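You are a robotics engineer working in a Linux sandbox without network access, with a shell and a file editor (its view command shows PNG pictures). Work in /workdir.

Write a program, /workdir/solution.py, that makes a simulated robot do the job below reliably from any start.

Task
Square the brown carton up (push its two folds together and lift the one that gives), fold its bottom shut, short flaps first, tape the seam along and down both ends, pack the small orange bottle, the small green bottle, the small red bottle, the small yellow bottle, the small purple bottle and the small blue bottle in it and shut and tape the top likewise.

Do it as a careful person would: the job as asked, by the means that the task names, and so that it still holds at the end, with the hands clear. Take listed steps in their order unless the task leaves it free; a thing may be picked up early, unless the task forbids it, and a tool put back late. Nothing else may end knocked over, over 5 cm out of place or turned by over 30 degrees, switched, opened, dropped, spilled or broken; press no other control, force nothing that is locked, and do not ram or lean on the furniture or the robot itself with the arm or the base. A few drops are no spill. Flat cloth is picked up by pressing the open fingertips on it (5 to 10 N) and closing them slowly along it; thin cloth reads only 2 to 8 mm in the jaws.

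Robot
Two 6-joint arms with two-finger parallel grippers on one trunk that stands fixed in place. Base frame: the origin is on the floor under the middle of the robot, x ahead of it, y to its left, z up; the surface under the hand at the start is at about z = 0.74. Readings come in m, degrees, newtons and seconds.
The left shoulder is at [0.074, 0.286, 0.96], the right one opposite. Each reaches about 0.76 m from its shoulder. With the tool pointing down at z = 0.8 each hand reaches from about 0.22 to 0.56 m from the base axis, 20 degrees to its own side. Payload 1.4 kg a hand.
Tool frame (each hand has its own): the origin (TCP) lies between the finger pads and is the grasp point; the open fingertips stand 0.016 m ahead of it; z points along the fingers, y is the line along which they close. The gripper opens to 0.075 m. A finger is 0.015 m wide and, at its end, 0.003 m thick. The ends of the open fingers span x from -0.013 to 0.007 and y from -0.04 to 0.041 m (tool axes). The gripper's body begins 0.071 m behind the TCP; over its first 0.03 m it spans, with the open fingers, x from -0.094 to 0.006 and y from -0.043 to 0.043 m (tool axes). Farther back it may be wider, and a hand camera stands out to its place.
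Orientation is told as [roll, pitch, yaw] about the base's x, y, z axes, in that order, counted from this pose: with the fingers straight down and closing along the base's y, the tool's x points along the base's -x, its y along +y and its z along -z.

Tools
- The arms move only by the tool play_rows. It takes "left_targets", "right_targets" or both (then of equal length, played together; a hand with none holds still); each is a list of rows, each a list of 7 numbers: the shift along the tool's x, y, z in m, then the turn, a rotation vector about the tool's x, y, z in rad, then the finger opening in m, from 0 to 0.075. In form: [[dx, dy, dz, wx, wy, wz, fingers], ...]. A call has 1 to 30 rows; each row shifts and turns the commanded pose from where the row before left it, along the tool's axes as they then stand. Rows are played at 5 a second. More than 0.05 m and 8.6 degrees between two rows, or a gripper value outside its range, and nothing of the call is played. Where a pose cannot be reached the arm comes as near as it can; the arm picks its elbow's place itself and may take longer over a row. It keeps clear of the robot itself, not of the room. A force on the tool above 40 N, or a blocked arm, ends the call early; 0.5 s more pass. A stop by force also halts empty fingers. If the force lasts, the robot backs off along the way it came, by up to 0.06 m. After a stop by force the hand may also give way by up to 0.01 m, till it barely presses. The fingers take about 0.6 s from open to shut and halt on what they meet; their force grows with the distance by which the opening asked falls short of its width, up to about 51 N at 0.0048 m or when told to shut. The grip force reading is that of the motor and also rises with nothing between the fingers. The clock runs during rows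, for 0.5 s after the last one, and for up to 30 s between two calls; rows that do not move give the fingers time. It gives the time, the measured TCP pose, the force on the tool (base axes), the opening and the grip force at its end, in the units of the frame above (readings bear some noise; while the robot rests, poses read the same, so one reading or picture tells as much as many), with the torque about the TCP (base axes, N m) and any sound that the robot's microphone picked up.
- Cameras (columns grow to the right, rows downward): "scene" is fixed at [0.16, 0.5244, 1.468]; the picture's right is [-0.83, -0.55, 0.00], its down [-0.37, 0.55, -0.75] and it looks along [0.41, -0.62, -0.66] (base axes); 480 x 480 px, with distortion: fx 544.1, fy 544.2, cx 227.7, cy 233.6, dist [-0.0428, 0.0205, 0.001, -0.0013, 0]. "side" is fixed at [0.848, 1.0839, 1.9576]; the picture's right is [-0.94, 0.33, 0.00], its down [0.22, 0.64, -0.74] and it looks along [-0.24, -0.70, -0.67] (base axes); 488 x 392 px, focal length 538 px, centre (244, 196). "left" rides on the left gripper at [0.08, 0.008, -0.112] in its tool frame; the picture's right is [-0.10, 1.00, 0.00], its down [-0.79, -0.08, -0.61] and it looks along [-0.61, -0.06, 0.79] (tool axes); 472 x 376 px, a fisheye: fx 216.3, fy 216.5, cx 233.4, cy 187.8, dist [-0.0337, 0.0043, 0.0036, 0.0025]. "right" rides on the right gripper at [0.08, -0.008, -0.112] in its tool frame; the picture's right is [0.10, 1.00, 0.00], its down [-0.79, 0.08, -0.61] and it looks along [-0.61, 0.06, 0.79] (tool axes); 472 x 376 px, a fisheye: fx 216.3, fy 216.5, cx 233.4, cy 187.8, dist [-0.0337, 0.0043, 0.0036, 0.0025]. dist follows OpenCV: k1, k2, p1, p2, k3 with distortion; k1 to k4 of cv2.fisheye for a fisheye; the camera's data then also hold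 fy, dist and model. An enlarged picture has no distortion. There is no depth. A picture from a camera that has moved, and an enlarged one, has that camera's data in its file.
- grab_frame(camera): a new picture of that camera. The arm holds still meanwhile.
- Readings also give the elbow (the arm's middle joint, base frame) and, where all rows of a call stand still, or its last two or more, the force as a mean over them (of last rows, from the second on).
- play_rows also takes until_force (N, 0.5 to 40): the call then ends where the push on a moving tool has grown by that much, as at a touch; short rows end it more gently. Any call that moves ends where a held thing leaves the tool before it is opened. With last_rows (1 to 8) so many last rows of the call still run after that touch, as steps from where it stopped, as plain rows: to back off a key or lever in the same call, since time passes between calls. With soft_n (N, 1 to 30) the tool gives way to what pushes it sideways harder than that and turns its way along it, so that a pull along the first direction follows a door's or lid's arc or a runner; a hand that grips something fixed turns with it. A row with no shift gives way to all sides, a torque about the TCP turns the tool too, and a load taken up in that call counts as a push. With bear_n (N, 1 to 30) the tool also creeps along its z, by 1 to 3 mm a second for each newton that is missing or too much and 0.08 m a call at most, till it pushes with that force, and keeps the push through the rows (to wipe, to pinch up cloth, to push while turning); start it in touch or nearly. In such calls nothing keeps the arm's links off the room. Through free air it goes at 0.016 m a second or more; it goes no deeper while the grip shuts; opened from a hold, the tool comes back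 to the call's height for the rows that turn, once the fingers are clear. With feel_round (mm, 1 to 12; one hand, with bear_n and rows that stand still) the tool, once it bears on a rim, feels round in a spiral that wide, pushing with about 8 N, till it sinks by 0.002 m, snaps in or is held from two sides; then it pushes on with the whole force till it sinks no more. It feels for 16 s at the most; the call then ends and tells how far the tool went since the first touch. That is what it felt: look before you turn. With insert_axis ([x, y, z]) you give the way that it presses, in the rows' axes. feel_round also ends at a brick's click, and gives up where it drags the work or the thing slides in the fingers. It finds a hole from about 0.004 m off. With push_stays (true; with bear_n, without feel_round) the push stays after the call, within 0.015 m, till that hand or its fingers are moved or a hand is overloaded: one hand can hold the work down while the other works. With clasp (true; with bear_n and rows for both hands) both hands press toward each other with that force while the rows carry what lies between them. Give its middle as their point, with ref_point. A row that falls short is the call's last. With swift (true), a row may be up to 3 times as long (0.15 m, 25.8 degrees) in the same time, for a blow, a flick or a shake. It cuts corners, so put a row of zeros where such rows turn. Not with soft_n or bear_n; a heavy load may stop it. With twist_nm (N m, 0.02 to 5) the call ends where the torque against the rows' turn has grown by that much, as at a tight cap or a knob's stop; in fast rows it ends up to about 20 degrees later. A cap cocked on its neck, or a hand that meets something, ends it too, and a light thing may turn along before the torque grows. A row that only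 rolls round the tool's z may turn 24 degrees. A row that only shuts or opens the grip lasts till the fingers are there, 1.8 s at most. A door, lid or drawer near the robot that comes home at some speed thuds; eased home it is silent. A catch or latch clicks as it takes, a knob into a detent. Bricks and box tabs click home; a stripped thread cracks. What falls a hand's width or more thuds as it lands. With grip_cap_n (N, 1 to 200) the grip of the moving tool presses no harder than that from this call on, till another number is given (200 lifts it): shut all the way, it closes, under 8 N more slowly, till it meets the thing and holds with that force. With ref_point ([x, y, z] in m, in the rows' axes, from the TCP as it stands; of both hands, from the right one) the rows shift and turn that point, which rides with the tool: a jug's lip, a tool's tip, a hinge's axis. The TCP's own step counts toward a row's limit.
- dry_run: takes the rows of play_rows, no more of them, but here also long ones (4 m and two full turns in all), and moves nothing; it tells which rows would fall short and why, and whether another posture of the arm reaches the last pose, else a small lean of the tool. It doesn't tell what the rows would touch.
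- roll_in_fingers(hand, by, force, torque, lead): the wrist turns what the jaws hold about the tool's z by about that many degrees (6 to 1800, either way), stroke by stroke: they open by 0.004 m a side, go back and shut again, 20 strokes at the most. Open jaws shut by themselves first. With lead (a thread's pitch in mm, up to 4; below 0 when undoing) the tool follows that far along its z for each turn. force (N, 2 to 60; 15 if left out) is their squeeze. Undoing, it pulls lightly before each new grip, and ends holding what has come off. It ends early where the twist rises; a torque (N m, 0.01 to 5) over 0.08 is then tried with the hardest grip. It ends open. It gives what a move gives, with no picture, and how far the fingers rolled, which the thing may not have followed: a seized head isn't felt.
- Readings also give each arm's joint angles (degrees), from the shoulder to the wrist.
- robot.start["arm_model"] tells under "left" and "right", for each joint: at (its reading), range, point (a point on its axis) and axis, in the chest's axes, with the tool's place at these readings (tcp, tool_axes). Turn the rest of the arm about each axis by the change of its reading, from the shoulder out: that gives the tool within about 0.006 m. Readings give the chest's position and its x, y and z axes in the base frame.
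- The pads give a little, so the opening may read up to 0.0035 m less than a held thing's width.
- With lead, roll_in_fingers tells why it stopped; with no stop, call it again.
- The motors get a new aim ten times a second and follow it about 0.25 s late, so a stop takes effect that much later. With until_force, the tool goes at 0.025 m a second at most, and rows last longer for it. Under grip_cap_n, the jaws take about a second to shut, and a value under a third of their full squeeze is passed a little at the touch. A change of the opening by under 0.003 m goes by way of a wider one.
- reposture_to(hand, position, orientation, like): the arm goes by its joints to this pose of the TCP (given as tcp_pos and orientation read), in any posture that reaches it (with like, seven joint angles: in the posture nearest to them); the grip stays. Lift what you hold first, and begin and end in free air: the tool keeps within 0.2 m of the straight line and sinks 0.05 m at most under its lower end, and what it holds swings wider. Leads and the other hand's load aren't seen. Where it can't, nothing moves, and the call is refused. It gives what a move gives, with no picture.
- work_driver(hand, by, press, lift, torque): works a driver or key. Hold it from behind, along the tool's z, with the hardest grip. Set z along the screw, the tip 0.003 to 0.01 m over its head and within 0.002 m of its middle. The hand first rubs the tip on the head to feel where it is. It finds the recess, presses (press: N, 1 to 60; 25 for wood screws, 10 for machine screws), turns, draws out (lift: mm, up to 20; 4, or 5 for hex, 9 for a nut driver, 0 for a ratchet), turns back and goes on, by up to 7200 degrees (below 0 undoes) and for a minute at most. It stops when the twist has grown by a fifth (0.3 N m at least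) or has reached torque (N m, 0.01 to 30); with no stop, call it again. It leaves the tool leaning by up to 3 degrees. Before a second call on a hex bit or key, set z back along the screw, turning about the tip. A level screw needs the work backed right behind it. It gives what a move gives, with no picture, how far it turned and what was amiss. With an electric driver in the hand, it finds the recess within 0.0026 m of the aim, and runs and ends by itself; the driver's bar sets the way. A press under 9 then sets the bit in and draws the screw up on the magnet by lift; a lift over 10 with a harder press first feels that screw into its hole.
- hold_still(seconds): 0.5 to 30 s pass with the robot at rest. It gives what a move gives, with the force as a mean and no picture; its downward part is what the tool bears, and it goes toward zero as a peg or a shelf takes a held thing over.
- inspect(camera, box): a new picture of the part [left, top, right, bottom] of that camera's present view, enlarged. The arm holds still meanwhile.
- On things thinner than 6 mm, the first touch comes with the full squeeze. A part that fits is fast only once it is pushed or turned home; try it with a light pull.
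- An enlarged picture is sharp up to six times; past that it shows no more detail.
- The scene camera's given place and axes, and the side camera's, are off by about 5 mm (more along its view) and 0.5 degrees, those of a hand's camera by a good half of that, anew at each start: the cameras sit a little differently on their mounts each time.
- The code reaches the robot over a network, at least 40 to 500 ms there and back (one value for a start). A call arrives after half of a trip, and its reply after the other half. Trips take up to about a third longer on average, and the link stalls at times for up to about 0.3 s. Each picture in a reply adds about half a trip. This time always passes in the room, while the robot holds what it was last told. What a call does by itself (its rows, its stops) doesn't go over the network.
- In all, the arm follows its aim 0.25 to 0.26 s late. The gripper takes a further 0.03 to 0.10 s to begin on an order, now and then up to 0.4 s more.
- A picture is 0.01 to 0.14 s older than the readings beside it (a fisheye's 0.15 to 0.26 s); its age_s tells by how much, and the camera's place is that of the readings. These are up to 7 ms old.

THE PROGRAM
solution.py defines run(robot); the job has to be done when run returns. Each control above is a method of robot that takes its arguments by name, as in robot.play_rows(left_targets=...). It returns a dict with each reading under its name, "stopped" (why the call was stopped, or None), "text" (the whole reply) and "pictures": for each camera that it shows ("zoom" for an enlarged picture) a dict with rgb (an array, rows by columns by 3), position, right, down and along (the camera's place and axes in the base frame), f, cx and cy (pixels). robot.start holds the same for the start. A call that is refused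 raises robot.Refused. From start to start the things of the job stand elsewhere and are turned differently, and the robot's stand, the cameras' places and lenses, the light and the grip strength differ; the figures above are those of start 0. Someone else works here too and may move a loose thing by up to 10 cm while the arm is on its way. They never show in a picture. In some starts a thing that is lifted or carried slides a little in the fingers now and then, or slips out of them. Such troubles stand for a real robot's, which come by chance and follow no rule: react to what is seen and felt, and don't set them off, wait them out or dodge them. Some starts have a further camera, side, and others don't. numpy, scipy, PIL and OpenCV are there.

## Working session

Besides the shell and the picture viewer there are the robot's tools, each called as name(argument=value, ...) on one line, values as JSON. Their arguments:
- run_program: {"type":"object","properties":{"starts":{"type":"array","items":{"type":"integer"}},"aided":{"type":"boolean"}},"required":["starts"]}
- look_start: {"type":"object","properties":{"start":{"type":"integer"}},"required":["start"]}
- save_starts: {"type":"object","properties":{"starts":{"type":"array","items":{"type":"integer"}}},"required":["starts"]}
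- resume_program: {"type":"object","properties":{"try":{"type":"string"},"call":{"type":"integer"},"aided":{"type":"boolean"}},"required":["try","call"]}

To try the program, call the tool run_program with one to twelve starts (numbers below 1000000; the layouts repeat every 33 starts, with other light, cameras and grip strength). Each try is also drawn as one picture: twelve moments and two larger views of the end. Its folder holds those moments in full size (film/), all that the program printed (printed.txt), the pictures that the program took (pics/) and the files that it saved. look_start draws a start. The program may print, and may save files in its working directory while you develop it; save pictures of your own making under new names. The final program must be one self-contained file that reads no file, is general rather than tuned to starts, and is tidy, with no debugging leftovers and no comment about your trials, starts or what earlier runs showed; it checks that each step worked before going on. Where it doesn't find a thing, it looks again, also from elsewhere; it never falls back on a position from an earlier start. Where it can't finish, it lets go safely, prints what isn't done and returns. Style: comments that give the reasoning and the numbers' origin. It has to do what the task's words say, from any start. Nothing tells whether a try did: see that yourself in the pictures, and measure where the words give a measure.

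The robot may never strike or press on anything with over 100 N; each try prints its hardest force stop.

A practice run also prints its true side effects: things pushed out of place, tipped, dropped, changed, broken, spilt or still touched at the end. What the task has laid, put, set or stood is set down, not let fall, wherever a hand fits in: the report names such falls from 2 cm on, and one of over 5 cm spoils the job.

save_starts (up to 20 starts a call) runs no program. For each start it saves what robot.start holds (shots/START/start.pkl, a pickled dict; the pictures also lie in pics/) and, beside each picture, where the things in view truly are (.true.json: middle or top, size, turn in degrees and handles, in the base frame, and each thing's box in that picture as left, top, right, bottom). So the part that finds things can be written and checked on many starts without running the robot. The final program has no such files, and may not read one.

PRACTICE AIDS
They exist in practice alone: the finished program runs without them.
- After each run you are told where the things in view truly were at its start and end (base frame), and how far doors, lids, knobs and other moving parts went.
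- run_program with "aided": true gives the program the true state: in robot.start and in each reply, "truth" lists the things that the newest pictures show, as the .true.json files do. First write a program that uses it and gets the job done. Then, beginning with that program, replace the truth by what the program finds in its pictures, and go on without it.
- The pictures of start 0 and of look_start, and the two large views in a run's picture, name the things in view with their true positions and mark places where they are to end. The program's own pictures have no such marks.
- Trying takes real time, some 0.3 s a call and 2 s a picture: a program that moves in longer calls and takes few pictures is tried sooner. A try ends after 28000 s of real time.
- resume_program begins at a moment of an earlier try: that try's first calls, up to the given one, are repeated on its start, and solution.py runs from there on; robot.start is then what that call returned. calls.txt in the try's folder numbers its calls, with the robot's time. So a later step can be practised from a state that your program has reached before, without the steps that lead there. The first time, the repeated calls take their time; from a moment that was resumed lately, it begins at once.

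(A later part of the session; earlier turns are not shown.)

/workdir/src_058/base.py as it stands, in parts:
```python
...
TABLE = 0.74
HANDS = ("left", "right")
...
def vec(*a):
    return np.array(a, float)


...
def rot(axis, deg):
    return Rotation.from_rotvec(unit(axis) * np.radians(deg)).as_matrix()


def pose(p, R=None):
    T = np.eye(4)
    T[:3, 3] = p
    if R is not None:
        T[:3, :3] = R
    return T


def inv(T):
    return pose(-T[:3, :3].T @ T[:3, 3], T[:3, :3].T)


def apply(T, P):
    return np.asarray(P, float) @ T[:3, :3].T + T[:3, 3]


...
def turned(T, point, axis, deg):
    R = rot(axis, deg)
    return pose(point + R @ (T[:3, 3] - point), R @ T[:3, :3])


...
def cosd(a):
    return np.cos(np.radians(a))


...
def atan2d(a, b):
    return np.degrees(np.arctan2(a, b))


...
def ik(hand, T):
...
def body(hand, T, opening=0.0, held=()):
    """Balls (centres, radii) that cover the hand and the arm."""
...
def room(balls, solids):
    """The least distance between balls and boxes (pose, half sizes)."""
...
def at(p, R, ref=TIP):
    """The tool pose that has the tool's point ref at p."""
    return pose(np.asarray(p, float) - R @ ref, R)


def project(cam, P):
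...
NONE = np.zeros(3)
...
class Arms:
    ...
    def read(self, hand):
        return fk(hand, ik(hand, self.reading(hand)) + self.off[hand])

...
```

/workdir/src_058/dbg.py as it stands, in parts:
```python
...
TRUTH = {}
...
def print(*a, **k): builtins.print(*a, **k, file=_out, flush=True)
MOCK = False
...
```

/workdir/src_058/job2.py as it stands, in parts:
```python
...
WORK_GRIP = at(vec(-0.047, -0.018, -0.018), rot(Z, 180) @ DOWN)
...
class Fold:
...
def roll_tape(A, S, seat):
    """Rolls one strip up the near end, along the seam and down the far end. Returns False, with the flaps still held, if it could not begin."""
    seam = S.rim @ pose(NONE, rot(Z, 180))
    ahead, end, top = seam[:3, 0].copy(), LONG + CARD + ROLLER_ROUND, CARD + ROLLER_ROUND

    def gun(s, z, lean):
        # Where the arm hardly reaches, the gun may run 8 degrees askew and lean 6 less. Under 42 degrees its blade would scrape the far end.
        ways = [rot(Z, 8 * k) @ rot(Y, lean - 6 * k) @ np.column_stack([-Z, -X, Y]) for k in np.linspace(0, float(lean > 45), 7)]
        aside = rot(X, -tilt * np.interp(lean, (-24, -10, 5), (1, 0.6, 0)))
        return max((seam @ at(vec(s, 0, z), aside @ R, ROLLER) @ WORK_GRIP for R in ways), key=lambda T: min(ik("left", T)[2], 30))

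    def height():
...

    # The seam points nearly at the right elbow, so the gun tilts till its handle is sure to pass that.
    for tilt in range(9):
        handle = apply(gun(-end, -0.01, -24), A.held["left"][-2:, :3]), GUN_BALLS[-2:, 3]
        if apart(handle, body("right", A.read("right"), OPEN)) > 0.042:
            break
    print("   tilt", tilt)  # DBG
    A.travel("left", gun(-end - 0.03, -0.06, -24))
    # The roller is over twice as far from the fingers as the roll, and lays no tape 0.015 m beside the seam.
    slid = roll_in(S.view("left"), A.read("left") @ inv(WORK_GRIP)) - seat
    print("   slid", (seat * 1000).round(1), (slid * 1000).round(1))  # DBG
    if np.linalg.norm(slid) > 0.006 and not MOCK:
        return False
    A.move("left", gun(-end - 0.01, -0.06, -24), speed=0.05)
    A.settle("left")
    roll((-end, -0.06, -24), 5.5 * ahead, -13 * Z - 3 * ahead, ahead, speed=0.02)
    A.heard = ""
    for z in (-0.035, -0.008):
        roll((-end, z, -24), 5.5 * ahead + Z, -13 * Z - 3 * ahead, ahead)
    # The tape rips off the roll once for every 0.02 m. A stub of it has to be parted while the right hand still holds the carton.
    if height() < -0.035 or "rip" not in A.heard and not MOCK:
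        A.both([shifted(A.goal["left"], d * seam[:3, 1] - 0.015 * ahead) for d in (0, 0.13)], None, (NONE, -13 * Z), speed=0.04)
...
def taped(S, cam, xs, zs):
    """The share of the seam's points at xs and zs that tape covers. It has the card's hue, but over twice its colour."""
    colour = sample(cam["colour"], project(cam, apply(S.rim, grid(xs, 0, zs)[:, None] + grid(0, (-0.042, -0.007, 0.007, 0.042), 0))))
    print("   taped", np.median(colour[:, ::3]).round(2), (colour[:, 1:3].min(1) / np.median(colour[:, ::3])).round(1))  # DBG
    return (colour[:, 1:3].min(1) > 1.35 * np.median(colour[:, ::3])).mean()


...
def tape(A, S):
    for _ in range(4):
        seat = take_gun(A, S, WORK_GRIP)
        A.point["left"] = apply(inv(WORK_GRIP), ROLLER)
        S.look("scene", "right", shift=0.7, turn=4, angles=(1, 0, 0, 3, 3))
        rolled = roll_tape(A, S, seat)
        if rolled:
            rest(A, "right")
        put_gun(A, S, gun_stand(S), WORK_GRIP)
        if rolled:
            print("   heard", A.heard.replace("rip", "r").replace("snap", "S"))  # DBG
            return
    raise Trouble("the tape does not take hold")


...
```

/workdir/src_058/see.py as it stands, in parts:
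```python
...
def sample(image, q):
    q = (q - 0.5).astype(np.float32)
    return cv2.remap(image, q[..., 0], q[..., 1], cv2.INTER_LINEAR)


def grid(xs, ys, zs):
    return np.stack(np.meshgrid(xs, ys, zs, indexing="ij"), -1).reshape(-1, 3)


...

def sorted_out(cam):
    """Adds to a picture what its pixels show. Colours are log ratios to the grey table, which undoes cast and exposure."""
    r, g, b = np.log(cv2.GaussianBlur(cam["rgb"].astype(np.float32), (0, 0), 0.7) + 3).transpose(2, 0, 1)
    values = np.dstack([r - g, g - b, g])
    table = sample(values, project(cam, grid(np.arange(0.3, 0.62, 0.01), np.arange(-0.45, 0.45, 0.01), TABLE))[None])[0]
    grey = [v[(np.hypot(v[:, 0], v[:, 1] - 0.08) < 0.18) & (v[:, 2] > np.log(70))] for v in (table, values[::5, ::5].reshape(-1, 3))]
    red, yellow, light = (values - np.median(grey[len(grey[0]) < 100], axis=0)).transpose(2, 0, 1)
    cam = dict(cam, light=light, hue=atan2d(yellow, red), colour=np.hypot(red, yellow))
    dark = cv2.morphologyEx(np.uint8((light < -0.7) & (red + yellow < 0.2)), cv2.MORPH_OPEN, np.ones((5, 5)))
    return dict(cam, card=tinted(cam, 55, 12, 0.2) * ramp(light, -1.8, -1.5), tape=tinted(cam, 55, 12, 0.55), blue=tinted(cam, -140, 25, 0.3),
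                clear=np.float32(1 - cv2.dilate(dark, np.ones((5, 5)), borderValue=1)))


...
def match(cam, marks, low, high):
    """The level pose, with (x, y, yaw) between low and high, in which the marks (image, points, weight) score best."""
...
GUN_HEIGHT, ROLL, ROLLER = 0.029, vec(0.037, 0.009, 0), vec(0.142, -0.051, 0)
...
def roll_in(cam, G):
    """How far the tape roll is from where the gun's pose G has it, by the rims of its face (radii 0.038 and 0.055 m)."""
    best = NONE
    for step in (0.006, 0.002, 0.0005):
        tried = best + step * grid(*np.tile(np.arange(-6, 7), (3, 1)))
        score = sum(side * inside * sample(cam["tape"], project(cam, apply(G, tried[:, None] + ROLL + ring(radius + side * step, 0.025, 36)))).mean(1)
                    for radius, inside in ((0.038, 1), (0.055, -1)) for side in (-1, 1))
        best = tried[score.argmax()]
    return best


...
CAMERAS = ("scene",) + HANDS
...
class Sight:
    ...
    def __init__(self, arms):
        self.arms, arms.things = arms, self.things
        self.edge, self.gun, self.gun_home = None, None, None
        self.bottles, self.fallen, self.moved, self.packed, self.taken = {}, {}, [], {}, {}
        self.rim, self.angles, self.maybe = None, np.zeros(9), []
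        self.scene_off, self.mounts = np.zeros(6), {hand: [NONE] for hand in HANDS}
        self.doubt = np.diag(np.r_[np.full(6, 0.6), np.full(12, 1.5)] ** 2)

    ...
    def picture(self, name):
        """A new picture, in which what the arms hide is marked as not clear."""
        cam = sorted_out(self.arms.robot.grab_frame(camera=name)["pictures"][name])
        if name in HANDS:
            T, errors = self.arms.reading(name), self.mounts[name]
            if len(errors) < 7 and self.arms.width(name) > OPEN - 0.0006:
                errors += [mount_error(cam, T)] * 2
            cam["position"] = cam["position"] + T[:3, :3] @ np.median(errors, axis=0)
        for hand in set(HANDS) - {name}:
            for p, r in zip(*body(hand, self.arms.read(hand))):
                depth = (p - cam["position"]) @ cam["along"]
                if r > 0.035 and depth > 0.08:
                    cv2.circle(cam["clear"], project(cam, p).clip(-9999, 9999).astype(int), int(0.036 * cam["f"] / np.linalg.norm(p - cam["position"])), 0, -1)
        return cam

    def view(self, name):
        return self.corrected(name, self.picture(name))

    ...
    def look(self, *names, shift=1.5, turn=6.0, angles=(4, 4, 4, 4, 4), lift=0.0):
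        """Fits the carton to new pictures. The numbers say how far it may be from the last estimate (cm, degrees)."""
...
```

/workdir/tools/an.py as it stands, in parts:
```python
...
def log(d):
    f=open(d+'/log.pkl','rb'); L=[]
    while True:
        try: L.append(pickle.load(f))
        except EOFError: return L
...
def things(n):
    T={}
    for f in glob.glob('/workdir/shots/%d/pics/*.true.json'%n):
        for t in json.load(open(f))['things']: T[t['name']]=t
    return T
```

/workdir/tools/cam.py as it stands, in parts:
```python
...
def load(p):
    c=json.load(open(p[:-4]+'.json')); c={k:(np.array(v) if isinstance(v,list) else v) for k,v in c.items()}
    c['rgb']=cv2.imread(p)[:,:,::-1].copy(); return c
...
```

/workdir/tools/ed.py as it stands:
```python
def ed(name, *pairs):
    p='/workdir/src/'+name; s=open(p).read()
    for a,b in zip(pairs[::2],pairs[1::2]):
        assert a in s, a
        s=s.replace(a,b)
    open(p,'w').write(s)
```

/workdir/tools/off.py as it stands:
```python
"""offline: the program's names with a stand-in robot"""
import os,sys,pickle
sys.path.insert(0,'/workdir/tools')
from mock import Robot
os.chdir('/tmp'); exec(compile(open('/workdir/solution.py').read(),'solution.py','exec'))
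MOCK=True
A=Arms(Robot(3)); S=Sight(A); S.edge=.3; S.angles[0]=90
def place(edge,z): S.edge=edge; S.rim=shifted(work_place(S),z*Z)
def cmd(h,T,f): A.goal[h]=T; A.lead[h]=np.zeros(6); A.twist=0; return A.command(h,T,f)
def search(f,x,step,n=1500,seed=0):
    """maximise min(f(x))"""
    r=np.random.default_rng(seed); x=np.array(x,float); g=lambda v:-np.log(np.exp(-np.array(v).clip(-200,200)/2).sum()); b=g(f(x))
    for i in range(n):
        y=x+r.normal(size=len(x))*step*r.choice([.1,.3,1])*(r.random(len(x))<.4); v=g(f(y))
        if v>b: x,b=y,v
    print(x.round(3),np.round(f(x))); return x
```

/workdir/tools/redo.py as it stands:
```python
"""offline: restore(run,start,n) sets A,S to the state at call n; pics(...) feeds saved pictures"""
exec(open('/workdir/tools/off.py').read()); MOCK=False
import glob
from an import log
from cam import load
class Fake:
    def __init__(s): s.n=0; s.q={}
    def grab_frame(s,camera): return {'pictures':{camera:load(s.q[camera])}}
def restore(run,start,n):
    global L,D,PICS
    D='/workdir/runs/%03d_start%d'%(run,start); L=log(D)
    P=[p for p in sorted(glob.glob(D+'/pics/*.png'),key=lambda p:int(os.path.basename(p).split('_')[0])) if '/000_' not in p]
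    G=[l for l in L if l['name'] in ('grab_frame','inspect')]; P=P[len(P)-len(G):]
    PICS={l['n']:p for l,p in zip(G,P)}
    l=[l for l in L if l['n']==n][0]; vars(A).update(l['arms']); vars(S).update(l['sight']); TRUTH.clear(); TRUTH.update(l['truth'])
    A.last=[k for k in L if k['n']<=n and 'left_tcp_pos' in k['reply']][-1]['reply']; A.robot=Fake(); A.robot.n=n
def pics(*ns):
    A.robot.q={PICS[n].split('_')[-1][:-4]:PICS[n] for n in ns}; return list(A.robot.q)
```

```bash
cd /workdir; tools/o 58 21 '== 2shut' 150 | sed -E 's/\| C \[[^]]*\]//; s/\[[-0-9. ]*\]//g' | grep -v '^ spot\|anchored' | awk '/Trouble/{c++} c<2' | tail -32
```

```text
 look#311 r q0.81 K(.430 -.003 .920; -152) 88 97 97 28 -1 err(-8 -11 -1; -2) 
fold 17 27  #311 | l e(2 -3 -5; -1 0 -1) F(-1.7 2.3 4.3) w74.9 | r e(-6 5 -9; -1 1 1) F(3.8 -1.7 1.3)  y-150 t90 bB30 W89
 look#314 r q0.83 K(.430 -.005 .920; -152) 88 97 97 57 -1 err(-7 -12 -1; -2) 
fold 51 56  #314 | l e(3 0 -5; 0 0 0) F(.0 .9 3.9) w74.9 | r e(-1 -2 -11; -2 0 0) F(3.1 -1.4 3.8)  y-150 t90 bB56 W89 lB9
 look#319 r q0.83 K(.430 -.002 .920; -151) 88 96 97 85 -2 err(-7 -12 -1; -2) 
fold 84 81  #319 | l e(3 0 4; 0 -1 -1) F(.1 -.2 -1.4) w74.9 | r e(-0 0 0; 0 0 0) F(-2.0 -.1 4.9)  y-149 t90 bB82 W89 lB89 r
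 look#321 r q0.86 K(.432 -.001 .920; -151) 90 95 96 90 -3 err(-6 -12 0; -2) 
fold 93 90  #321 | l e(3 1 5; 0 -1 0) F(.5 -.4 .1) w74.9 | r e(1 -3 2; 0 0 -1) F(-.5 -1.4 7.8)  y-149 t90 bB90 W89 lB90 rB9
right down #322 | l e(3 1 5; 0 -1 0) F(.8 .0 -1.2) w74.9 | r e(1 -3 0; -1 0 -1) F(-.4 -1.5 11.6)  y-149 t90 bB90 W89 lB90 rB90
 look#324 l q0.63 K(.437 -.003 .920; -150) 90 90 90 90 -3 err(-1 -13 -1; -1) 
ready 4 #325 | l e(-1 1 -1; 0 0 -1) F(-1.6 1.6 -1.1) | r e(0 -3 0; -1 0 -1) F(-1.2 -1.3 13.8)  y-149 t90 bB90 W89 lB90 rB90
 refind left .06 .04
 look#330 l q0.06 K(.437 -.003 .920; -150) 90 90 90 90 24 err(-1 -13 0; -1) 
Trouble: the carton is not to be seen as it should be.
end #330 | l e(-3 3 -5; 1 1 0) F(-3.1 5.6 4.2) | r e(-1 0 1; 0 0 -1) F(2.0 -3.8 13.6)  y-149 t90 bB90 W89 fB32 lB90 rB90
 refind None .82 .81
 refind None .82 .82
 refind None .82 .69
 refind None .82 .69
 look#340 s q0.82 K(.427 .008 .920; -151) 88 92 86 42 12 err(-7 -10 -1; -1)
 look#345 slr q0.88 K(.427 .007 .920; -153) 89 88 84 41 12 err(-6 -10 0; -3)  
 look#351 sr q0.85 K(.427 .008 .920; -152) 89 88 84 41 13 err(-7 -10 -1; -2) 
 taped .28 
 look#356 r q0.86 K(.423 .009 .920; -153) 88 87 82 37 15 err(-9 -8 0; -3) 
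ready 3 #358 | l e(0 -4 0; 0 0 0) F(.5 .5 .5) w74.9 | r e(-0 -1 -1; 0 0 0) F(2.3 .1 1.1)  y-150 t90 bB38 W88 fB16 lB82 rB86
 look#361 r q0.85 K(.423 .008 .920; -152) 89 88 83 78 15 err(-10 -10 -2; -1) 
fold 65 74  #361 | l e(-2 -3 0; 0 0 0) F(.3 1.1 .1) w74.9 | r e(-0 -5 -11; -2 0 0) F(-.6 .6 4.3)  y-151 t90 bB77 W88 fB16
 look#363 r q0.78 K(.424 .010 .920; -152) 90 89 84 89 14 err(-9 -9 0; -1) 
fold 93 86  #363 | l e(-2 -3 0; 0 0 0) F(.4 .8 .2) w74.9 | r e(-1 -3 -1; -1 0 0) F(-2.8 -1.7 4.3)  y-151 t90 bB90 W88 fB1
right down #364 | l e(-2 -3 0; 0 0 0) F(.1 .6 1.3) w74.9 | r e(-1 -3 -3; -1 0 0) F(-.4 -1.0 8.6)  y-151 t90 bB90 W88 fB16 lB90 rB9
 refind left .22 .07
 look#366 l q0.22 K(.424 .010 .920; -152) 90 90 90 90 14 err(-9 -9 0; -1) 
```

```bash
cd /workdir; for s in 4 6 11 13 14 18 24 25 27 30 31; do echo "--- $s $(grep -h 'slid\|heard [rS]' runs/058_start$s/out.txt | sed -E 's/slid \[[^]]*\]/s/' | tr -s ' ' | tr '\n' ' ')"; done; grep -h 'taped' runs/058_start25/out.txt | tr -s ' ' | head -18
```

```text
--- 4  s [-0.5 0.5 -0.5]  heard rrrrrrrrrrrrrrS  s [ 0. 0.5 -0.5]  heard SrrrrrrrrrrrrrrSrS 
--- 6  s [0. 1.5 3.5]  heard rrrrrrrrrrrrrS  s [ 4. 1.5 -3.5]  heard SrrrrrrrrrrrrrrrrSrS 
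--- 11  s [0.5 1.5 2. ]  heard rrrrrrrrrrrrrrrrS  s [0.5 0.5 3. ]  heard rrrrrrrrrrrrrrrSrS 
--- 13  s [-0.5 1. 2.5]  heard rrrrrrrrrrrrrrrS  s [0. 1. 0.5]  heard SrrrrrrrrrrrrrrrSrS 
--- 14  s [1.5 2.5 4.5]  heard rrrrrrrrrrrrrrS  s [2.5 2.5 6.5]  s [3. 1.5 7. ]  s [ 0.5 2. -2.5]  heard rrrrrrrrrrrrrrrSrS 
--- 18  s [ 0.5 1.5 -1.5]  heard rrrrrrrrrrrrrrrS  s [1. 2. 0.]  heard SrrrrrrrrrrrrrrrSrS 
--- 24  s [0. 1. 3.5]  heard rrrrrrrrrrrrrrS  s [0.5 0.5 2. ]  heard SrrrrrrrrrrrrrSrS 
--- 25  s [ 3. 3. -6.]  s [3.5 2. 6.5]  s [2.5 3. 0. ]  heard rrrrrrrrrrrrrS  s [3. 1. 2.]  heard rSrSrrrrrrrrrrSrS  s [ 3. 4. -5.5]  s [2. 3.5 0.5]  heard rSrSrrrrrrrrrrrSrS  s [ 2.5 2. -3. ]  heard rSrrrrSrrSrS  s [ 2. 3. -1.]  heard rSrSrrrrrrrSrSrS 
--- 27  s [0.5 2.5 2. ]  heard rrrrrrrrrrrrrrS  s [0. 2. 3.5]  heard SrrrrrrrrrrrrrrrrSrS 
--- 30  s [ 0.5 1.5 -2. ]  heard rrrrrrrrrrrrrrrS  s [ 0.5 0. -1.5]  heard rrrrrrrrrrrrrrSrS 
--- 31  s [ 30.5 -40.5 18.5]  s [ 1.5 1. -2. ]  heard rrrrrrrrrrrrrrrS  s [ 2.5 1.5 -7. ]  s [ 1.5 0.5 -2.5]  heard rrrrrrrrrrrrrrSrS 
 taped 0.31 [2.8 2.8 2.8 2.8 2.7 2.8 2.7 2.8]
 taped 0.44 [1.6 1.5 1.6 1.6 1.4 1. 1. 1. 1. ]
 taped 0.34 [2.8 2.7 2.7 2.5 1.2 1. 1. 1. 1. ]
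 taped 0.45 [1.5 1.4 1.5 1.5 1.5 1.5]
 taped 0.34 [2.5 2.6 2.7 2.7 2.6 2.7]
 taped 0.32 [2.7 2.6 2.7 2.7 2.7 2.6 2.6 0.9]
 taped 0.4 [1.6 1.5 1.5 1.5 1.3 1.2 1.4 1.5 1.5]
 taped 0.33 [2.2 2.4 2.4 2.2 1.1 1.4 2.4 2.3 2.3]
 taped 0.4 [1.5 1.5 1.5 1.5 1.6 1.6]
 taped 0.33 [1. 1. 1. 1. 1. 2.2]
 taped 0.32 [2.6 2.6 2.7 2.7 2.7 2.7 2.6 0.9]
 taped 0.32 [2.6 2.7 2.7 2.6 2.7 2.6 2.7 0.9]
 taped 0.43 [1.5 1.6 1.5 1.5 1.3 1.2 1.3 1.5 1.6]
 taped 0.34 [2.3 2.7 2.7 2.4 1.2 1.3 2.4 2.6 2.6]
 taped 0.42 [1.6 1.6 1.6 1.6 1.6 1.6]
 taped 0.34 [1. 1. 1. 1. 1. 2.3]
 taped 0.32 [2.8 2.6 2.7 2.7 2.6 2.6 2.6 0.9]
 taped 0.41 [1.4 1.4 1.3 1.3 1.2 1.3 1.3 1.4 1.3]
```

```bash
cd /workdir; tools/o 58 25 '== 5shut' 130 | sed -E 's/\| C \[[^]]*\]//; s/ W[0-9]+.*\| G/ G/' | grep -A22 -m1 'tilt' | cut -c1-120; echo; tools/o 58 30 '== 5shut' 130 | sed -E 's/\| C \[[^]]*\]//; s/ W[0-9]+.*\| G/ G/' | grep -A12 -m1 'tilt' | cut -c1-120
```

```text
 tilt 6
 slid [-2. -2. -3.] [3. 1. 2.]
 twist 889 19
roll [-91. 27. -90.] #890 | l e(-6 27 -30; 6 3 2) F(-6.4 -1.1 -2.4) w21.8  y24 t90 bT89 G
 twist 891 20
roll [-92. -24. -3.] #892 | l e(13 -21 32; -3 -1 1) F(-4.3 -1.6 -6.2) w21.8  y24 t90 bT89 W90 fT90 lT90 rT90 |
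 > heard: rip snap rip
 twist 893 20
roll [-54. -1. 26.] #894 | l e(38 16 34; -2 -7 6) F(1.2 -.9 -4.5) w21.8  y24 t90 bT89 G [
 twist 895 20
roll [-65. -11. 28.] #896 | l e(32 2 10; -3 -6 3) F(-1.1 .0 -4.9) w21.8  y24 t90 bT89 G [
roll [-59. -12. 19.] #898 | l e(18 -5 -2; -3 -4 1) F(-2.1 1.3 -3.5) w21.8  y24 t90 bT89 G
roll [-62. -7. 14.] #900 | l e(10 -3 -1; -1 -2 0) F(-.2 -.8 1.4) w21.8  y24 t90 bT90 G [.
 > heard: snap rip
roll [-45. 3. 15.] #902 | l e(3 4 -1; -1 -1 1) F(-1.3 -.6 2.4) w21.8  y24 t90 bT90 G [.36
 > heard: rip
roll [-4. . 16.] #907 | l e(8 4 0; 0 -3 2) F(-2.3 .3 2.6) w21.8  y24 t90 bT89 G [.437 -.0
 > heard: rip rip rip
roll [30. -1. 16.] #908 | l e(8 2 0; 0 -4 2) F(-2.2 -.7 2.2) w21.8  y24 t90 bT89 G [.489 
 > heard: rip rip
roll [56. -4. 15.] #909 | l e(11 0 0; 1 -6 2) F(-1.9 -.7 2.6) w21.8  y24 t90 bT89 G [.552
 > heard: rip
roll [69. -4. 15.] #910 | l e(6 -2 0; 0 -8 2) F(-3.0 -1.4 4.1) w21.8  y24 t90 bT89 G [.60

 tilt 0
 slid [ .5 . -2.5] [ .5 . -1.5]
 twist 849 19
roll [-89. 1. -57.] #849 | l e(6 4 3; 0 -1 1) F(-6.4 -.2 -3.4) w21.8  y21 t90 bB90 bT90 G
 > heard: rip
 twist 850 19
roll [-92. -5. -30.] #851 | l e(5 -3 5; -2 -1 1) F(-5.0 -2.5 -6.6) w21.8  y21 t90 bB90 bT90 W90 fT90 lT90 rT90
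 > heard: rip
 twist 852 19
roll [-95. -3. -7.] #853 | l e(1 -3 1; -2 -1 0) F(-4.6 -.8 -6.5) w21.8  y21 t90 bB90 bT90 W90 fT90 lT90 rT90 |
 > heard: rip
 twist 854 17
roll [-70. -. 34.] #855 | l e(24 9 17; -2 -5 3) F(.4 -1.4 -5.8) w21.8  y21 t90 bB90 bT90 W90 fT90 lT90 rT90 | 
```

```bash
cd /workdir; cat > tools/nw <<'E'
#!/bin/bash
# nw run starts... : the near wall part of every tape stroke
r=$(printf %03d $1); shift
for s in "$@"; do awk -v s=$s '/tilt/{if(l)print l; l=s" T"$2; n=0} /parted/&&n<3&&l{l=l" P"$3$4} /^roll/{n++; if(n<=3){match($0,/\[[^]]*\]/); a=substr($0,RSTART,RLENGTH); gsub(/\./,"",a); l=l" "a; if(n==1){match($0,/;[^)]*\)/); l=l substr($0,RSTART,RLENGTH)}}} /heard:/&&n<=3&&n>0{h=$0; sub(/.*heard: /,"",h); gsub(/rip ?/,"r",h); gsub(/snap ?/,"S",h); l=l h} END{print l}' /workdir/runs/${r}_start$s/out.txt | tr -s ' ' | grep '\['; done
E
chmod +x tools/nw; tools/nw 58 25 4 6 11 13 14 18 24 27 30 31; tools/nw 56 7 5
```

```text
25 T8 [-89 4 -59]; 0 -1 1)r [-91 -5 -28]r [-95 -3 -6]r
25 T6 [-91 27 -90]; 6 3 2) [-92 -24 -3]r, S, r [-54 -1 26]
25 T7 [ -89 39 -104]; 9 5 2) [-89 -30 -3]r, S, r [-54 -2 27]
25 T8 [ -88 45 -111]; 11 5 2) [-88 -31 -1]r [-53 -4 29]
25 T8 [ -90 49 -117]; 12 6 2) [-89 -32 -4]r, S, r [-51 -3 32]
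4 T0 [-93 -0 -57]; -0 -1 0)r [-95 -2 -32]r [-95 0 -6]r
4 T0 [-96 3 -63]; 1 0 0)r [-94 -3 -30]S, r [-95 -1 -4]r
6 T8 P[0.2.] P[0.5.] [-88 4 -58]; -0 -0 2)r [-91 -2 -29]r [-94 -3 -7]r
6 T0 [-92 7 -66]; 1 0 1)r [-93 -1 -31]S, r [-95 -3 -8]r
11 T7 P[0. P[0.1.] [-89 4 -59]; 1 -1 1) [-92 -1 -31]r [-94 -1 -5]r
11 T0 [-90 -0 -54]; -0 -1 1)r [-93 -4 -31]r [-95 -2 -5]r
13 T6 P[0. P[0.5.] [-89 2 -56]; 0 -1 1) [-92 -2 -32]r [-95 -2 -6]r
13 T0 [-89 3 -58]; 0 -1 1)r [-92 -5 -31]S, r [-95 -3 -6]r, r
14 T6 P[0.4.] [-93 1 -56]; -0 -0 1)r [-94 -1 -30]r [-95 -1 -6]r
14 T0 [-92 1 -57]; 0 -1 0)r [-94 -6 -28]r [-95 -2 -6]r
18 T7 P[0.5.] [-90 -1 -54]; -1 -1 1)r [-93 -1 -33]r [-95 -1 -7]r
18 T0 [-91 4 -64]; 1 -0 1)r [-94 -2 -32]S, r [-95 -1 -8]r
24 T2 [-89 2 -57]; 0 -1 1)r [-92 -1 -31]r [-95 -2 -5]r
24 T0 [-90 2 -59]; 1 -1 1)r [-94 -3 -30]S, r [-95 -0 -7]r
27 T1 [-89 5 -60]; 1 -1 1) [-92 -4 -30]r [-95 -2 -7]r
27 T0 [-90 2 -57]; 0 -1 1)r, S, r [-93 -8 -24]S, r [-95 -4 -5]r
30 T7 [-89 4 -61]; 0 -0 1) [-92 -6 -26]r [-95 -3 -4]r
30 T0 [-89 1 -57]; -0 -1 1)r [-92 -5 -30]r [-95 -3 -7]r
31 T0 [-88 6 -60]; 1 -1 1)r [-91 -1 -33]r [-94 -2 -9]r
31 T0 [-88 3 -57]; 1 -1 1)r [-91 -4 -28]r [-95 -2 -7]r
7 T8 [-91 1 -60]; 0 -0 1) [-94 1 -32]r [-95 -1 -10]r
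5 T5 [-91 -1 -59]; -0 -0 1)r [-94 -3 -28]r [-95 0 -7]r
5 T2 [-92 0 -59]; 0 -0 1)r, S, r [-94 -7 -24]S, r [-95 -4 -6]r
```

```bash
cd /workdir/tools; python3 - <<'E'
exec(open('redo.py').read())
for st,ns in ((25,(886,888,890,892)),(30,(847,849))):
  for n in ns:
    restore(58,st,n); l=[l for l in L if l['n']==n][0]
    nx=[l for l in L if l['n']==n+1][0]['arms']
    builtins.print(st,n,l['name'],'goal',ik('left',l['arms']['goal']['left']).round(),'cmd',ik('left',nx['cmd']['left']).round(),'read',np.delete(A.last['left_joint angles'],2).round(),A.sag['left'].round(1),A.off['left'].round(1))
E
```

```text
25 886 play_rows goal [ 61.  16. 154. -86.  85. -23.] cmd [ 61.  14. 152. -88.  84. -20.] read [ 62.  16. 154. -81.  84. -20.] [-0.3 -0.3  0.2 -3.   0.1  0.2] [-0.6 -0.1 -0.4  2.2  0.7 -3.4]
25 888 play_rows goal [ 61.  16. 154. -86.  85. -23.] cmd [ 61.  15. 152. -88.  84. -20.] read [ 62.  17. 154. -81.  84. -20.] [-0.4 -0.2  0.1 -3.   0.   0.4] [-0.6 -0.1 -0.4  2.2  0.7 -3.4]
25 890 play_rows goal [ 59.  17. 153. -86.  83. -23.] cmd [ 57.  16. 152. -88.  86. -26.] read [ 59.  17. 154. -81.  83. -20.] [-0.4 -0.2  0.1 -3.   0.   0.4] [-0.6 -0.1 -0.4  2.2  0.7 -3.4]
25 892 play_rows goal [ 58.   9. 152. -78.  82. -23.] cmd [ 57.   5. 145. -81.  86. -26.] read [ 59.   8. 147. -76.  83. -20.] [-0.4 -0.2  0.1 -3.   0.   0.4] [-0.6 -0.1 -0.4  2.2  0.7 -3.4]
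30 847 dry_run goal [ 63.   3. 160. -73.  84. -24.] cmd [ 70.   2. 160. -82.  89. -28.] read [ 70.   2. 160. -76.  89. -27.] [-0.2 -0.6  0.1  0.1  0.1  0.1] [-2.5  0.3 -0.6  3.1 -1.   2.3]
30 849 play_rows goal [ 61.   3. 160. -73.  81. -24.] cmd [ 61.   2. 158. -82.  86. -33.] read [ 63.   2. 160. -76.  83. -27.] [-0.4 -0.7  0.1  0.2 -0.   0.4] [-2.5  0.3 -0.6  3.1 -1.   2.3]
```

```bash
cd /workdir/tools; python3 - <<'E'
exec(open('redo.py').read())
import re
ims=[]
for st,idx in ((14,1),(14,3),(25,0),(25,1)):
    txt=open('/workdir/runs/058_start%d/out.txt'%st).read()
    m=list(re.finditer(r'lifted #(\d+)(?:(?!lifted).)*?slid (.*?)\n',txt,re.S))[idx]
    n=int(m.group(1)); restore(58,st,n)
    a=max(k for k in PICS if k<n and 'left' in PICS[k]); b=min(k for k in PICS if k>n and 'left' in PICS[k])
    I,J=cv2.imread(PICS[a]),cv2.imread(PICS[b])
    e=cv2.Canny(np.uint8(255*sorted_out(load(PICS[a]))['tape']),100,200)>0
    J[e]=(0,255,0); ims.append(J); builtins.print(st,a,b,m.group(2))
cv2.imwrite('/workdir/v/a.png',np.vstack([np.hstack(ims[:2]),np.hstack(ims[2:])]))
E
```

```text
14 779 787 [ -0.5  -3.5 -11. ] [2.5 2.5 6.5]
14 827 835 [ 1.5 -3.  -1.5] [ 0.5  2.  -2.5]
25 378 385 [-0.5 -2.  -5. ] [ 3.  3. -6.]
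25 400 407 [-3. -1. -4.] [3.5 2.  6.5]
```

View /workdir/v/a.png

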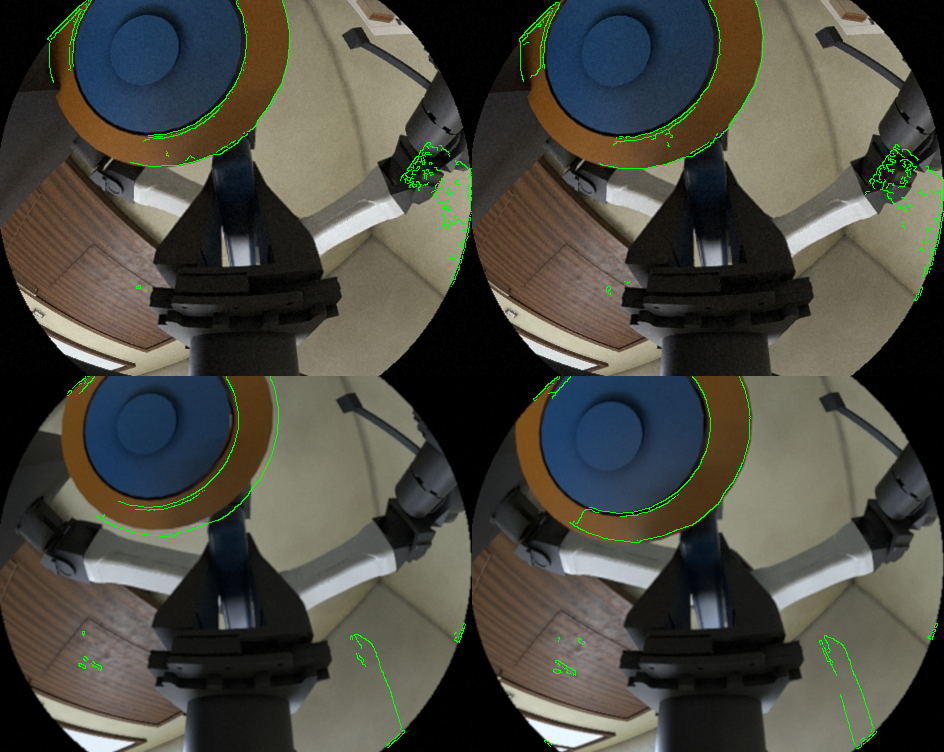

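```bash
cd /workdir/tools; python3 - <<'E'
from ed import ed
ed('see.py','''    best = NONE
    for step in (0.006, 0.002, 0.0005):
        tried = best + step * grid(*np.tile(np.arange(-6, 7), (3, 1)))
        score = sum(side * inside * sample(cam["tape"], project''','''    best, warm = NONE, cam["colour"] * cosd(cam["hue"] - 45)
    for step in (0.006, 0.002, 0.0005):
        tried = best + step * grid(*np.tile(np.arange(-6, 7), (3, 1)))
        score = sum(side * inside * sample(warm, project''')
ed('job2.py','''        aside = rot(X, -tilt * np.interp(lean, (-24, -10, 5), (1, 0.6, 0)))
        return max((seam @ at(vec(s, 0, z), aside @ R, ROLLER) @ WORK_GRIP for R in ways), key=lambda T: min(ik("left", T)[2], 30))
''','''        # Low on the near end the tilt yields to the wrist, which needs 13 degrees before its limit to press and to bear the gun.
        for aside in np.arange(tilt * np.interp(lean, (-24, -10, 5), (1, 0.6, 0)), -7, -1):
            T = max((seam @ at(vec(s, 0, z), rot(X, -aside) @ R, ROLLER) @ WORK_GRIP for R in ways), key=lambda T: min(ik("left", T)[2], 30))
            if ik("left", T)[3] > -75.5:
                break
        return T
''')
E
./dev; python3 - <<'E'
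exec(open('redo.py').read())
import re
for st in (4,6,14,24,25,27,31):
    txt=open('/workdir/runs/058_start%d/out.txt'%st).read(); out=[]
    for m in re.finditer(r'lifted #(\d+)(?:(?!lifted).)*?slid (.*?)\n',txt,re.S):
        n=int(m.group(1)); restore(58,st,n); r=[]
        for k in (max(k for k in PICS if k<n and 'left' in PICS[k]), min(k for k in PICS if k>n and 'left' in PICS[k])):
            l=[l for l in L if l['n']==k][0]; vars(A).update(l['arms']); A.last=[j for j in L if j['n']<=k and 'left_tcp_pos' in j['reply']][-1]['reply']; pics(k)
            r.append(roll_in(S.view('left'),A.read('left')@inv(WORK_GRIP)))
        out.append('(%.1f %.1f %.1f|%.0f %.0f %.0f)'%(*(r[1]-r[0])*1000,*r[0]*1000))
    builtins.print(st,*out)
E
cd ..; for s in 4 6 11 13 14 18 24 27 30 31; do grep -h taped runs/058_start$s/out.txt | tr -d '[]' | awk -v s=$s 'NF==8{m=9; for(i=3;i<=NF;i++) if($i<m)m=$i; l=l" "$2":"m} NF==11{n=0; for(i=3;i<=NF;i++){if($i>($3+1)/2)n++; else break}; l=l" L"(35+5*n)} END{print s,l}'; done
```

```text
4 (-1.0 -0.5 -2.0|2 2 -3) (-0.5 0.0 -2.0|0 2 -4)
6 (-1.0 0.0 1.5|-2 1 -4) (4.0 1.5 -4.0|2 0 -0)
14 (0.5 0.5 -2.0|2 -2 -2) (0.5 1.0 -1.5|2 -2 -4) (1.0 -0.5 -1.5|3 -1 -0) (0.5 1.0 -2.0|2 -2 -2)
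24 (-1.0 -0.5 0.5|1 2 -4) (-0.5 -0.5 -1.0|2 1 2)
25 (2.0 2.5 -9.0|0 -2 -2) (2.5 0.5 3.5|-2 -0 -1) (1.0 2.0 -5.0|-1 -2 -0) (1.5 2.0 -4.5|-0 -2 1) (2.0 3.0 -10.0|3 -2 2) (0.5 2.5 -4.5|2 -2 2) (1.5 1.0 -7.5|2 0 -3) (1.0 2.5 -5.0|5 -2 -1)
27 (-0.5 1.0 -1.5|1 1 -2) (-0.5 0.5 -1.5|4 1 0)
31 (27.0 -41.5 15.0|-1 -1 -2) (1.0 1.0 -3.0|-2 -1 -5) (2.0 1.0 -8.0|-0 -1 -2) (1.0 0.0 -3.5|0 -0 -1)
4  L60 L55 0.41:1.6 0.27:3. L55 L55 0.38:1.9 0.33:1.8
6  L60 L55 0.45:1.5 0.31:2.6 L55 L55 0.44:1.6 0.25:2.5
11  L55 L55 0.44:1.5 0.3:2.7 L60 L55 0.42:1.7 0.32:2.2
13  L60 L55 0.42:1.5 0.3:2.3 L60 L55 0.42:1.7 0.26:2.1
14  L55 L55 0.41:1.6 0.25:2.9 L60 L55 0.42:1.6 0.35:2.
18  L60 L55 0.45:1.5 0.35:2.2 L60 L55 0.42:1.6 0.31:1.9
24  L60 L55 0.45:1.7 0.29:2.9 L55 L55 0.45:1.7 0.27:2.4
27  L60 L55 0.41:1.6 0.3:2.9 L55 L55 0.42:1.7 0.29:2.3
30  L60 L60 0.44:1.5 0.34:2.7 L55 L55 0.4:1.6 0.32:2.
31  L60 L55 0.42:1.6 0.35:2.4 L55 L55 0.4:1.6 0.35:1.7
```

```bash
cd /workdir/tools; python3 - <<'E'
from ed import ed
ed('job2.py','''rot(X, -aside) @ R, ROLLER) @ WORK_GRIP for R in ways)''','''rot(X, -aside) @ R, ROLLER) @ grip for R in ways)''',
'''    seam = S.rim @ pose(NONE, rot(Z, 180))
''','''    seam, grip = S.rim @ pose(NONE, rot(Z, 180)), WORK_GRIP
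''',
'''    # The roller is over twice as far from the fingers as the roll, and lays no tape 0.015 m beside the seam.
''','''    # The gun may have swung between the pads. Up to 8 degrees are allowed for, since the roller lays no tape 0.015 m beside the seam.
''',
'''    if np.linalg.norm(slid) > 0.006 and not MOCK:
        return False
''','''    if MOCK: slid = NONE  # DBG
    if np.linalg.norm(slid) > 0.012:
        return False
    grip = turned(grip, grip[:3, 3], Y, 0.8 * atan2d(slid[2], ROLL[0] - grip[0, 3]))
    A.point["left"] = apply(inv(grip), ROLLER)
''',
'''        A.point["left"] = apply(inv(WORK_GRIP), ROLLER)
''','',
'''> 1.35 * np.median''','''> 1.2 * np.median''',
'''It has the card's hue, but over twice its colour.''','''It has the card's hue, but 1.4 to 3 times its colour.''')
E
cd ..; grep -B2 Trouble runs/058_start31/out.txt | grep look | cut -c1-110; n=$(grep -B2 Trouble runs/058_start31/out.txt | grep -o 'look#[0-9]*' | head -1 | cut -c6-); python3 tools/mont.py v/a.png 2 400 runs/058_start21/L324_left.png runs/058_start21/L330_left.png runs/058_start21/L366_left.png runs/058_start31/L${n}_*.png
```

```text
  look#339 l q0.19 K(0.436 0.001 0.920; -151) 90 90 90 90 51 0 0 0 0 err(-1 -4 -0; 1) [-0.8  0.3  0.5  1.4 -0.
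  look#377 l q0.27 K(0.427 0.005 0.920; -154) 90 90 90 90 26 0 0 0 0 err(-4 -4 -0; 0) [-0.8  0.1  0.4  0.8 -1.
```

View /workdir/v/a.png

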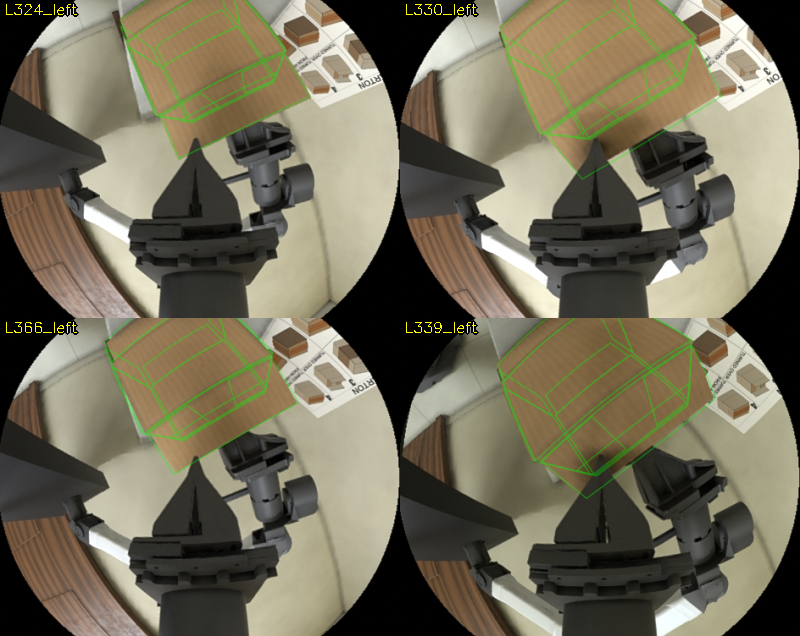

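```bash
cd /workdir/tools; python3 - <<'E'
exec(open('redo.py').read())
def ref(cam):
    r, g, b = np.log(cv2.GaussianBlur(cam["rgb"].astype(np.float32), (0, 0), 0.7) + 3).transpose(2, 0, 1)
    values = np.dstack([r - g, g - b, g])
    table = sample(values, project(cam, grid(np.arange(0.3, 0.62, 0.01), np.arange(-0.45, 0.45, 0.01), TABLE))[None])[0]
    grey = [v[(np.hypot(v[:, 0], v[:, 1] - 0.08) < 0.18) & (v[:, 2] > np.log(70))] for v in (table, values[::5, ::5].reshape(-1, 3))]
    return np.r_[len(grey[0]), np.median(grey[len(grey[0]) < 100], axis=0)]
for st in (21,31,6):
    restore(58,st,330)
    for name in ('left','right','scene'):
        ks=[k for k in PICS if PICS[k].endswith(name+'.png')]
        R=np.array([ref(load(PICS[k])) for k in ks]); m=R[:,0]>600
        builtins.print(st,name,'first',R[0].round(2),'rich',m.sum(),R[m,1:].min(0).round(2),R[m,1:].max(0).round(2),'poor',(~m).sum(),*( (R[~m,1:].min(0).round(2),R[~m,1:].max(0).round(2)) if (~m).any() else ()))
    if st==21: builtins.print([ref(load(PICS[k])).round(2) for k in (324,330,366)])
E
```

```text
21 left first [1422.     -0.02    0.03    5.31] rich 19 [-0.02  0.02  4.88] [0.02 0.11 5.33] poor 20 [-0.01  0.03  4.78] [0.04 0.2  5.34]
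21 right first [1863.      0.02    0.06    5.2 ] rich 56 [0.02 0.05 4.86] [0.03 0.09 5.34] poor 6 [0.02 0.05 4.98] [0.02 0.08 5.36]
21 scene first [1589.     -0.01    0.05    5.14] rich 34 [-0.01  0.03  4.94] [-0.    0.07  5.23] poor 0
[array([322.  ,   0.03,   0.17,   4.94], dtype=float32), array([196.  ,   0.04,   0.2 ,   4.85], dtype=float32), array([260.  ,   0.04,   0.19,   4.83], dtype=float32)]
31 left first [1337.     -0.02    0.08    5.04] rich 36 [-0.02  0.07  4.69] [0.01 0.16 5.21] poor 43 [-0.02  0.09  4.7 ] [0.03 0.24 5.18]
31 right first [1679.     -0.05    0.04    5.02] rich 89 [-0.06  0.02  4.63] [-0.03  0.1   5.22] poor 44 [-0.05  0.03  4.52] [-0.01  0.16  5.21]
31 scene first [1455.      0.01    0.1     5.09] rich 70 [0.   0.07 5.01] [0.02 0.13 5.33] poor 0
6 left first [1535.      0.05    0.09    4.75] rich 23 [0.04 0.08 4.54] [0.06 0.13 4.8 ] poor 41 [0.05 0.09 4.49] [0.09 0.2  4.81]
6 right first [1537.     -0.07    0.02    4.83] rich 80 [-0.07 -0.    4.46] [-0.05  0.07  4.87] poor 33 [-0.08 -0.01  4.36] [-0.05  0.09  5.1 ]
6 scene first [1578.      0.      0.08    4.86] rich 63 [-0.    0.06  4.78] [0.01 0.1  4.93] poor 0
```

```bash
cd /workdir/tools; python3 - <<'E'
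from ed import ed
ed('see.py','''def sorted_out(cam):''','''def sorted_out(cam, casts):''',
'''    red, yellow, light = (values - np.median(grey[len(grey[0]) < 100], axis=0)).transpose(2, 0, 1)
''','''    # A camera's exposure changes, but its cast stays. So that is taken from the picture that has shown the most of the table.
    *cast, exposure = np.median(grey[len(grey[0]) < 100], axis=0)
    casts.append((len(grey[0]), cast))
    red, yellow, light = (values - np.float32([*max(casts)[1], exposure])).transpose(2, 0, 1)
''',
'''["pictures"][name])
''','''["pictures"][name], self.casts[name])
''',
'''self.scene_off, self.mounts = np.zeros(6), {hand: [NONE] for hand in HANDS}''','''self.scene_off, self.mounts, self.casts = np.zeros(6), {hand: [NONE] for hand in HANDS}, {name: [] for name in CAMERAS}''')
E
./dev; cat >> redo.py <<'E'
def casts():
    for k in sorted(PICS)[:25]:
        n=PICS[k].split('_')[-1][:-4]
        if n in CAMERAS: sorted_out(load(PICS[k]),S.casts[n])
E
python3 - <<'E'
exec(open('redo.py').read())
def report(S,c,g): builtins.print(round(g,2),S.angles[:5].round(),end=' | ')
for st,ns in ((21,(324,330,366)),(31,(339,377))):
    for n in ns:
        restore(58,st,n); S.casts={k:[] for k in CAMERAS}; casts()
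        try: S.look(*pics(n),shift=.7,turn=3,angles=(2,2,2,2,8))
        except Trouble as t: builtins.print(t)
E
cd ..; echo; grep -h 'look#' runs/058_start*/out.txt | awk '{q=substr($3,2)+0; n[$2]++; if(q<0.6)a[$2]++; if(q<0.45)b[$2]++} END{for(k in n)printf "%s:%d/%d/%d ",k,n[k],a[k],b[k]}'; echo; cd tools; python3 - <<'E'
exec(open('redo.py').read())
restore(58,14,20); last=None
for l in L:
    t=l['truth'].get('folded white t-shirt'); g=l['truth'].get('blue tape gun')
    if t and t['centre']!=last: last=t['centre']; builtins.print(l['n'],last,g['centre'],g['yaw'])
E
```

```text
0.79 [90. 90. 90. 90. -3.] | 0.83 [90. 90. 90. 90. 31.] | 0.87 [90. 90. 90. 90. 14.] | 0.84 [91. 90. 90. 90. 52.] | 0.85 [90. 90. 90. 90. 25.] | 
lr:76/0/0 sl:70/0/0 l:322/19/9 slr:94/0/0 rs:23/0/0 sr:287/0/0 r:403/12/1 s:14/0/0 
1 [0.401, 0.51, 0.75] [0.443, 0.252, 0.769] -1.0
398 [0.39, 0.57, 0.75] [0.326, 0.262, 0.769] 52.0
```

```bash
cd /workdir/tools; python3 - <<'E'
exec(open('redo.py').read())
import json
from an import things
names={}
for n in range(33):
    T=things(n)
    for k,v in T.items():
        if 'carton' not in k and 'bottle' not in k: names.setdefault(k,[]).append((n,v))
for k,v in names.items():
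    C=np.array([x['centre'] for _,x in v]); builtins.print(k,len(v),v[0][1].get('size'),C.min(0),C.max(0))
builtins.print([(n,x['centre'][1]) for n,x in names['folded white t-shirt'] if x['centre'][1]<.6])
restore(58,14,20); t=TRUTH['folded white t-shirt']; box=[(pose(vec(.4,.51,.761)),vec(*t['size'][:2],.042)/2)]
for l in L[:420]:
    if l['name']=='play_rows' and 'left_targets' in l['args']:
        T=l['arms']['cmd']['left']; m=9
        for r in l['args']['left_targets']:
            T=T@pose(r[:3],Rotation.from_rotvec(r[3:6]).as_matrix()); m=min(m,room(body('left',T,r[6],l['arms']['held']['left']),box))
        if m<.012: builtins.print(l['n'],round(m*1000),len(l['arms']['held']['left']),end='; ')
E
cd ..; grep -n 'lifted\|^put\|dragged\|^arc\|stood\|straight' runs/058_start14/out.txt | cut -d' ' -f1-2 | head -20 | tr '\n' ' '
```

```text
folded blue t-shirt 4 [0.215, 0.244, 0.021] [0.395 0.515 0.771] [0.445 0.615 0.771]
folded white t-shirt 4 [0.215, 0.244, 0.021] [0.401 0.51  0.75 ] [0.451 0.61  0.75 ]
blue tape gun 5 [0.307, 0.125, 0.058] [0.443 0.237 0.769] [0.522 0.313 0.769]
[(14, 0.51), (16, 0.51)]
339 -27 13; 25:dragged #61 29:dragged #80 33:dragged #99 38:arc #128 39:arc #130 40:arc #132 41:arc #135 49:stood #153 57:straight #173 62:lifted #186 63:put #193 128:lifted #335 173:put #395 351:lifted #780 355:put #795 357:lifted #805 362:put #818 364:lifted #828 407:put #890 421:lifted #914 
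```

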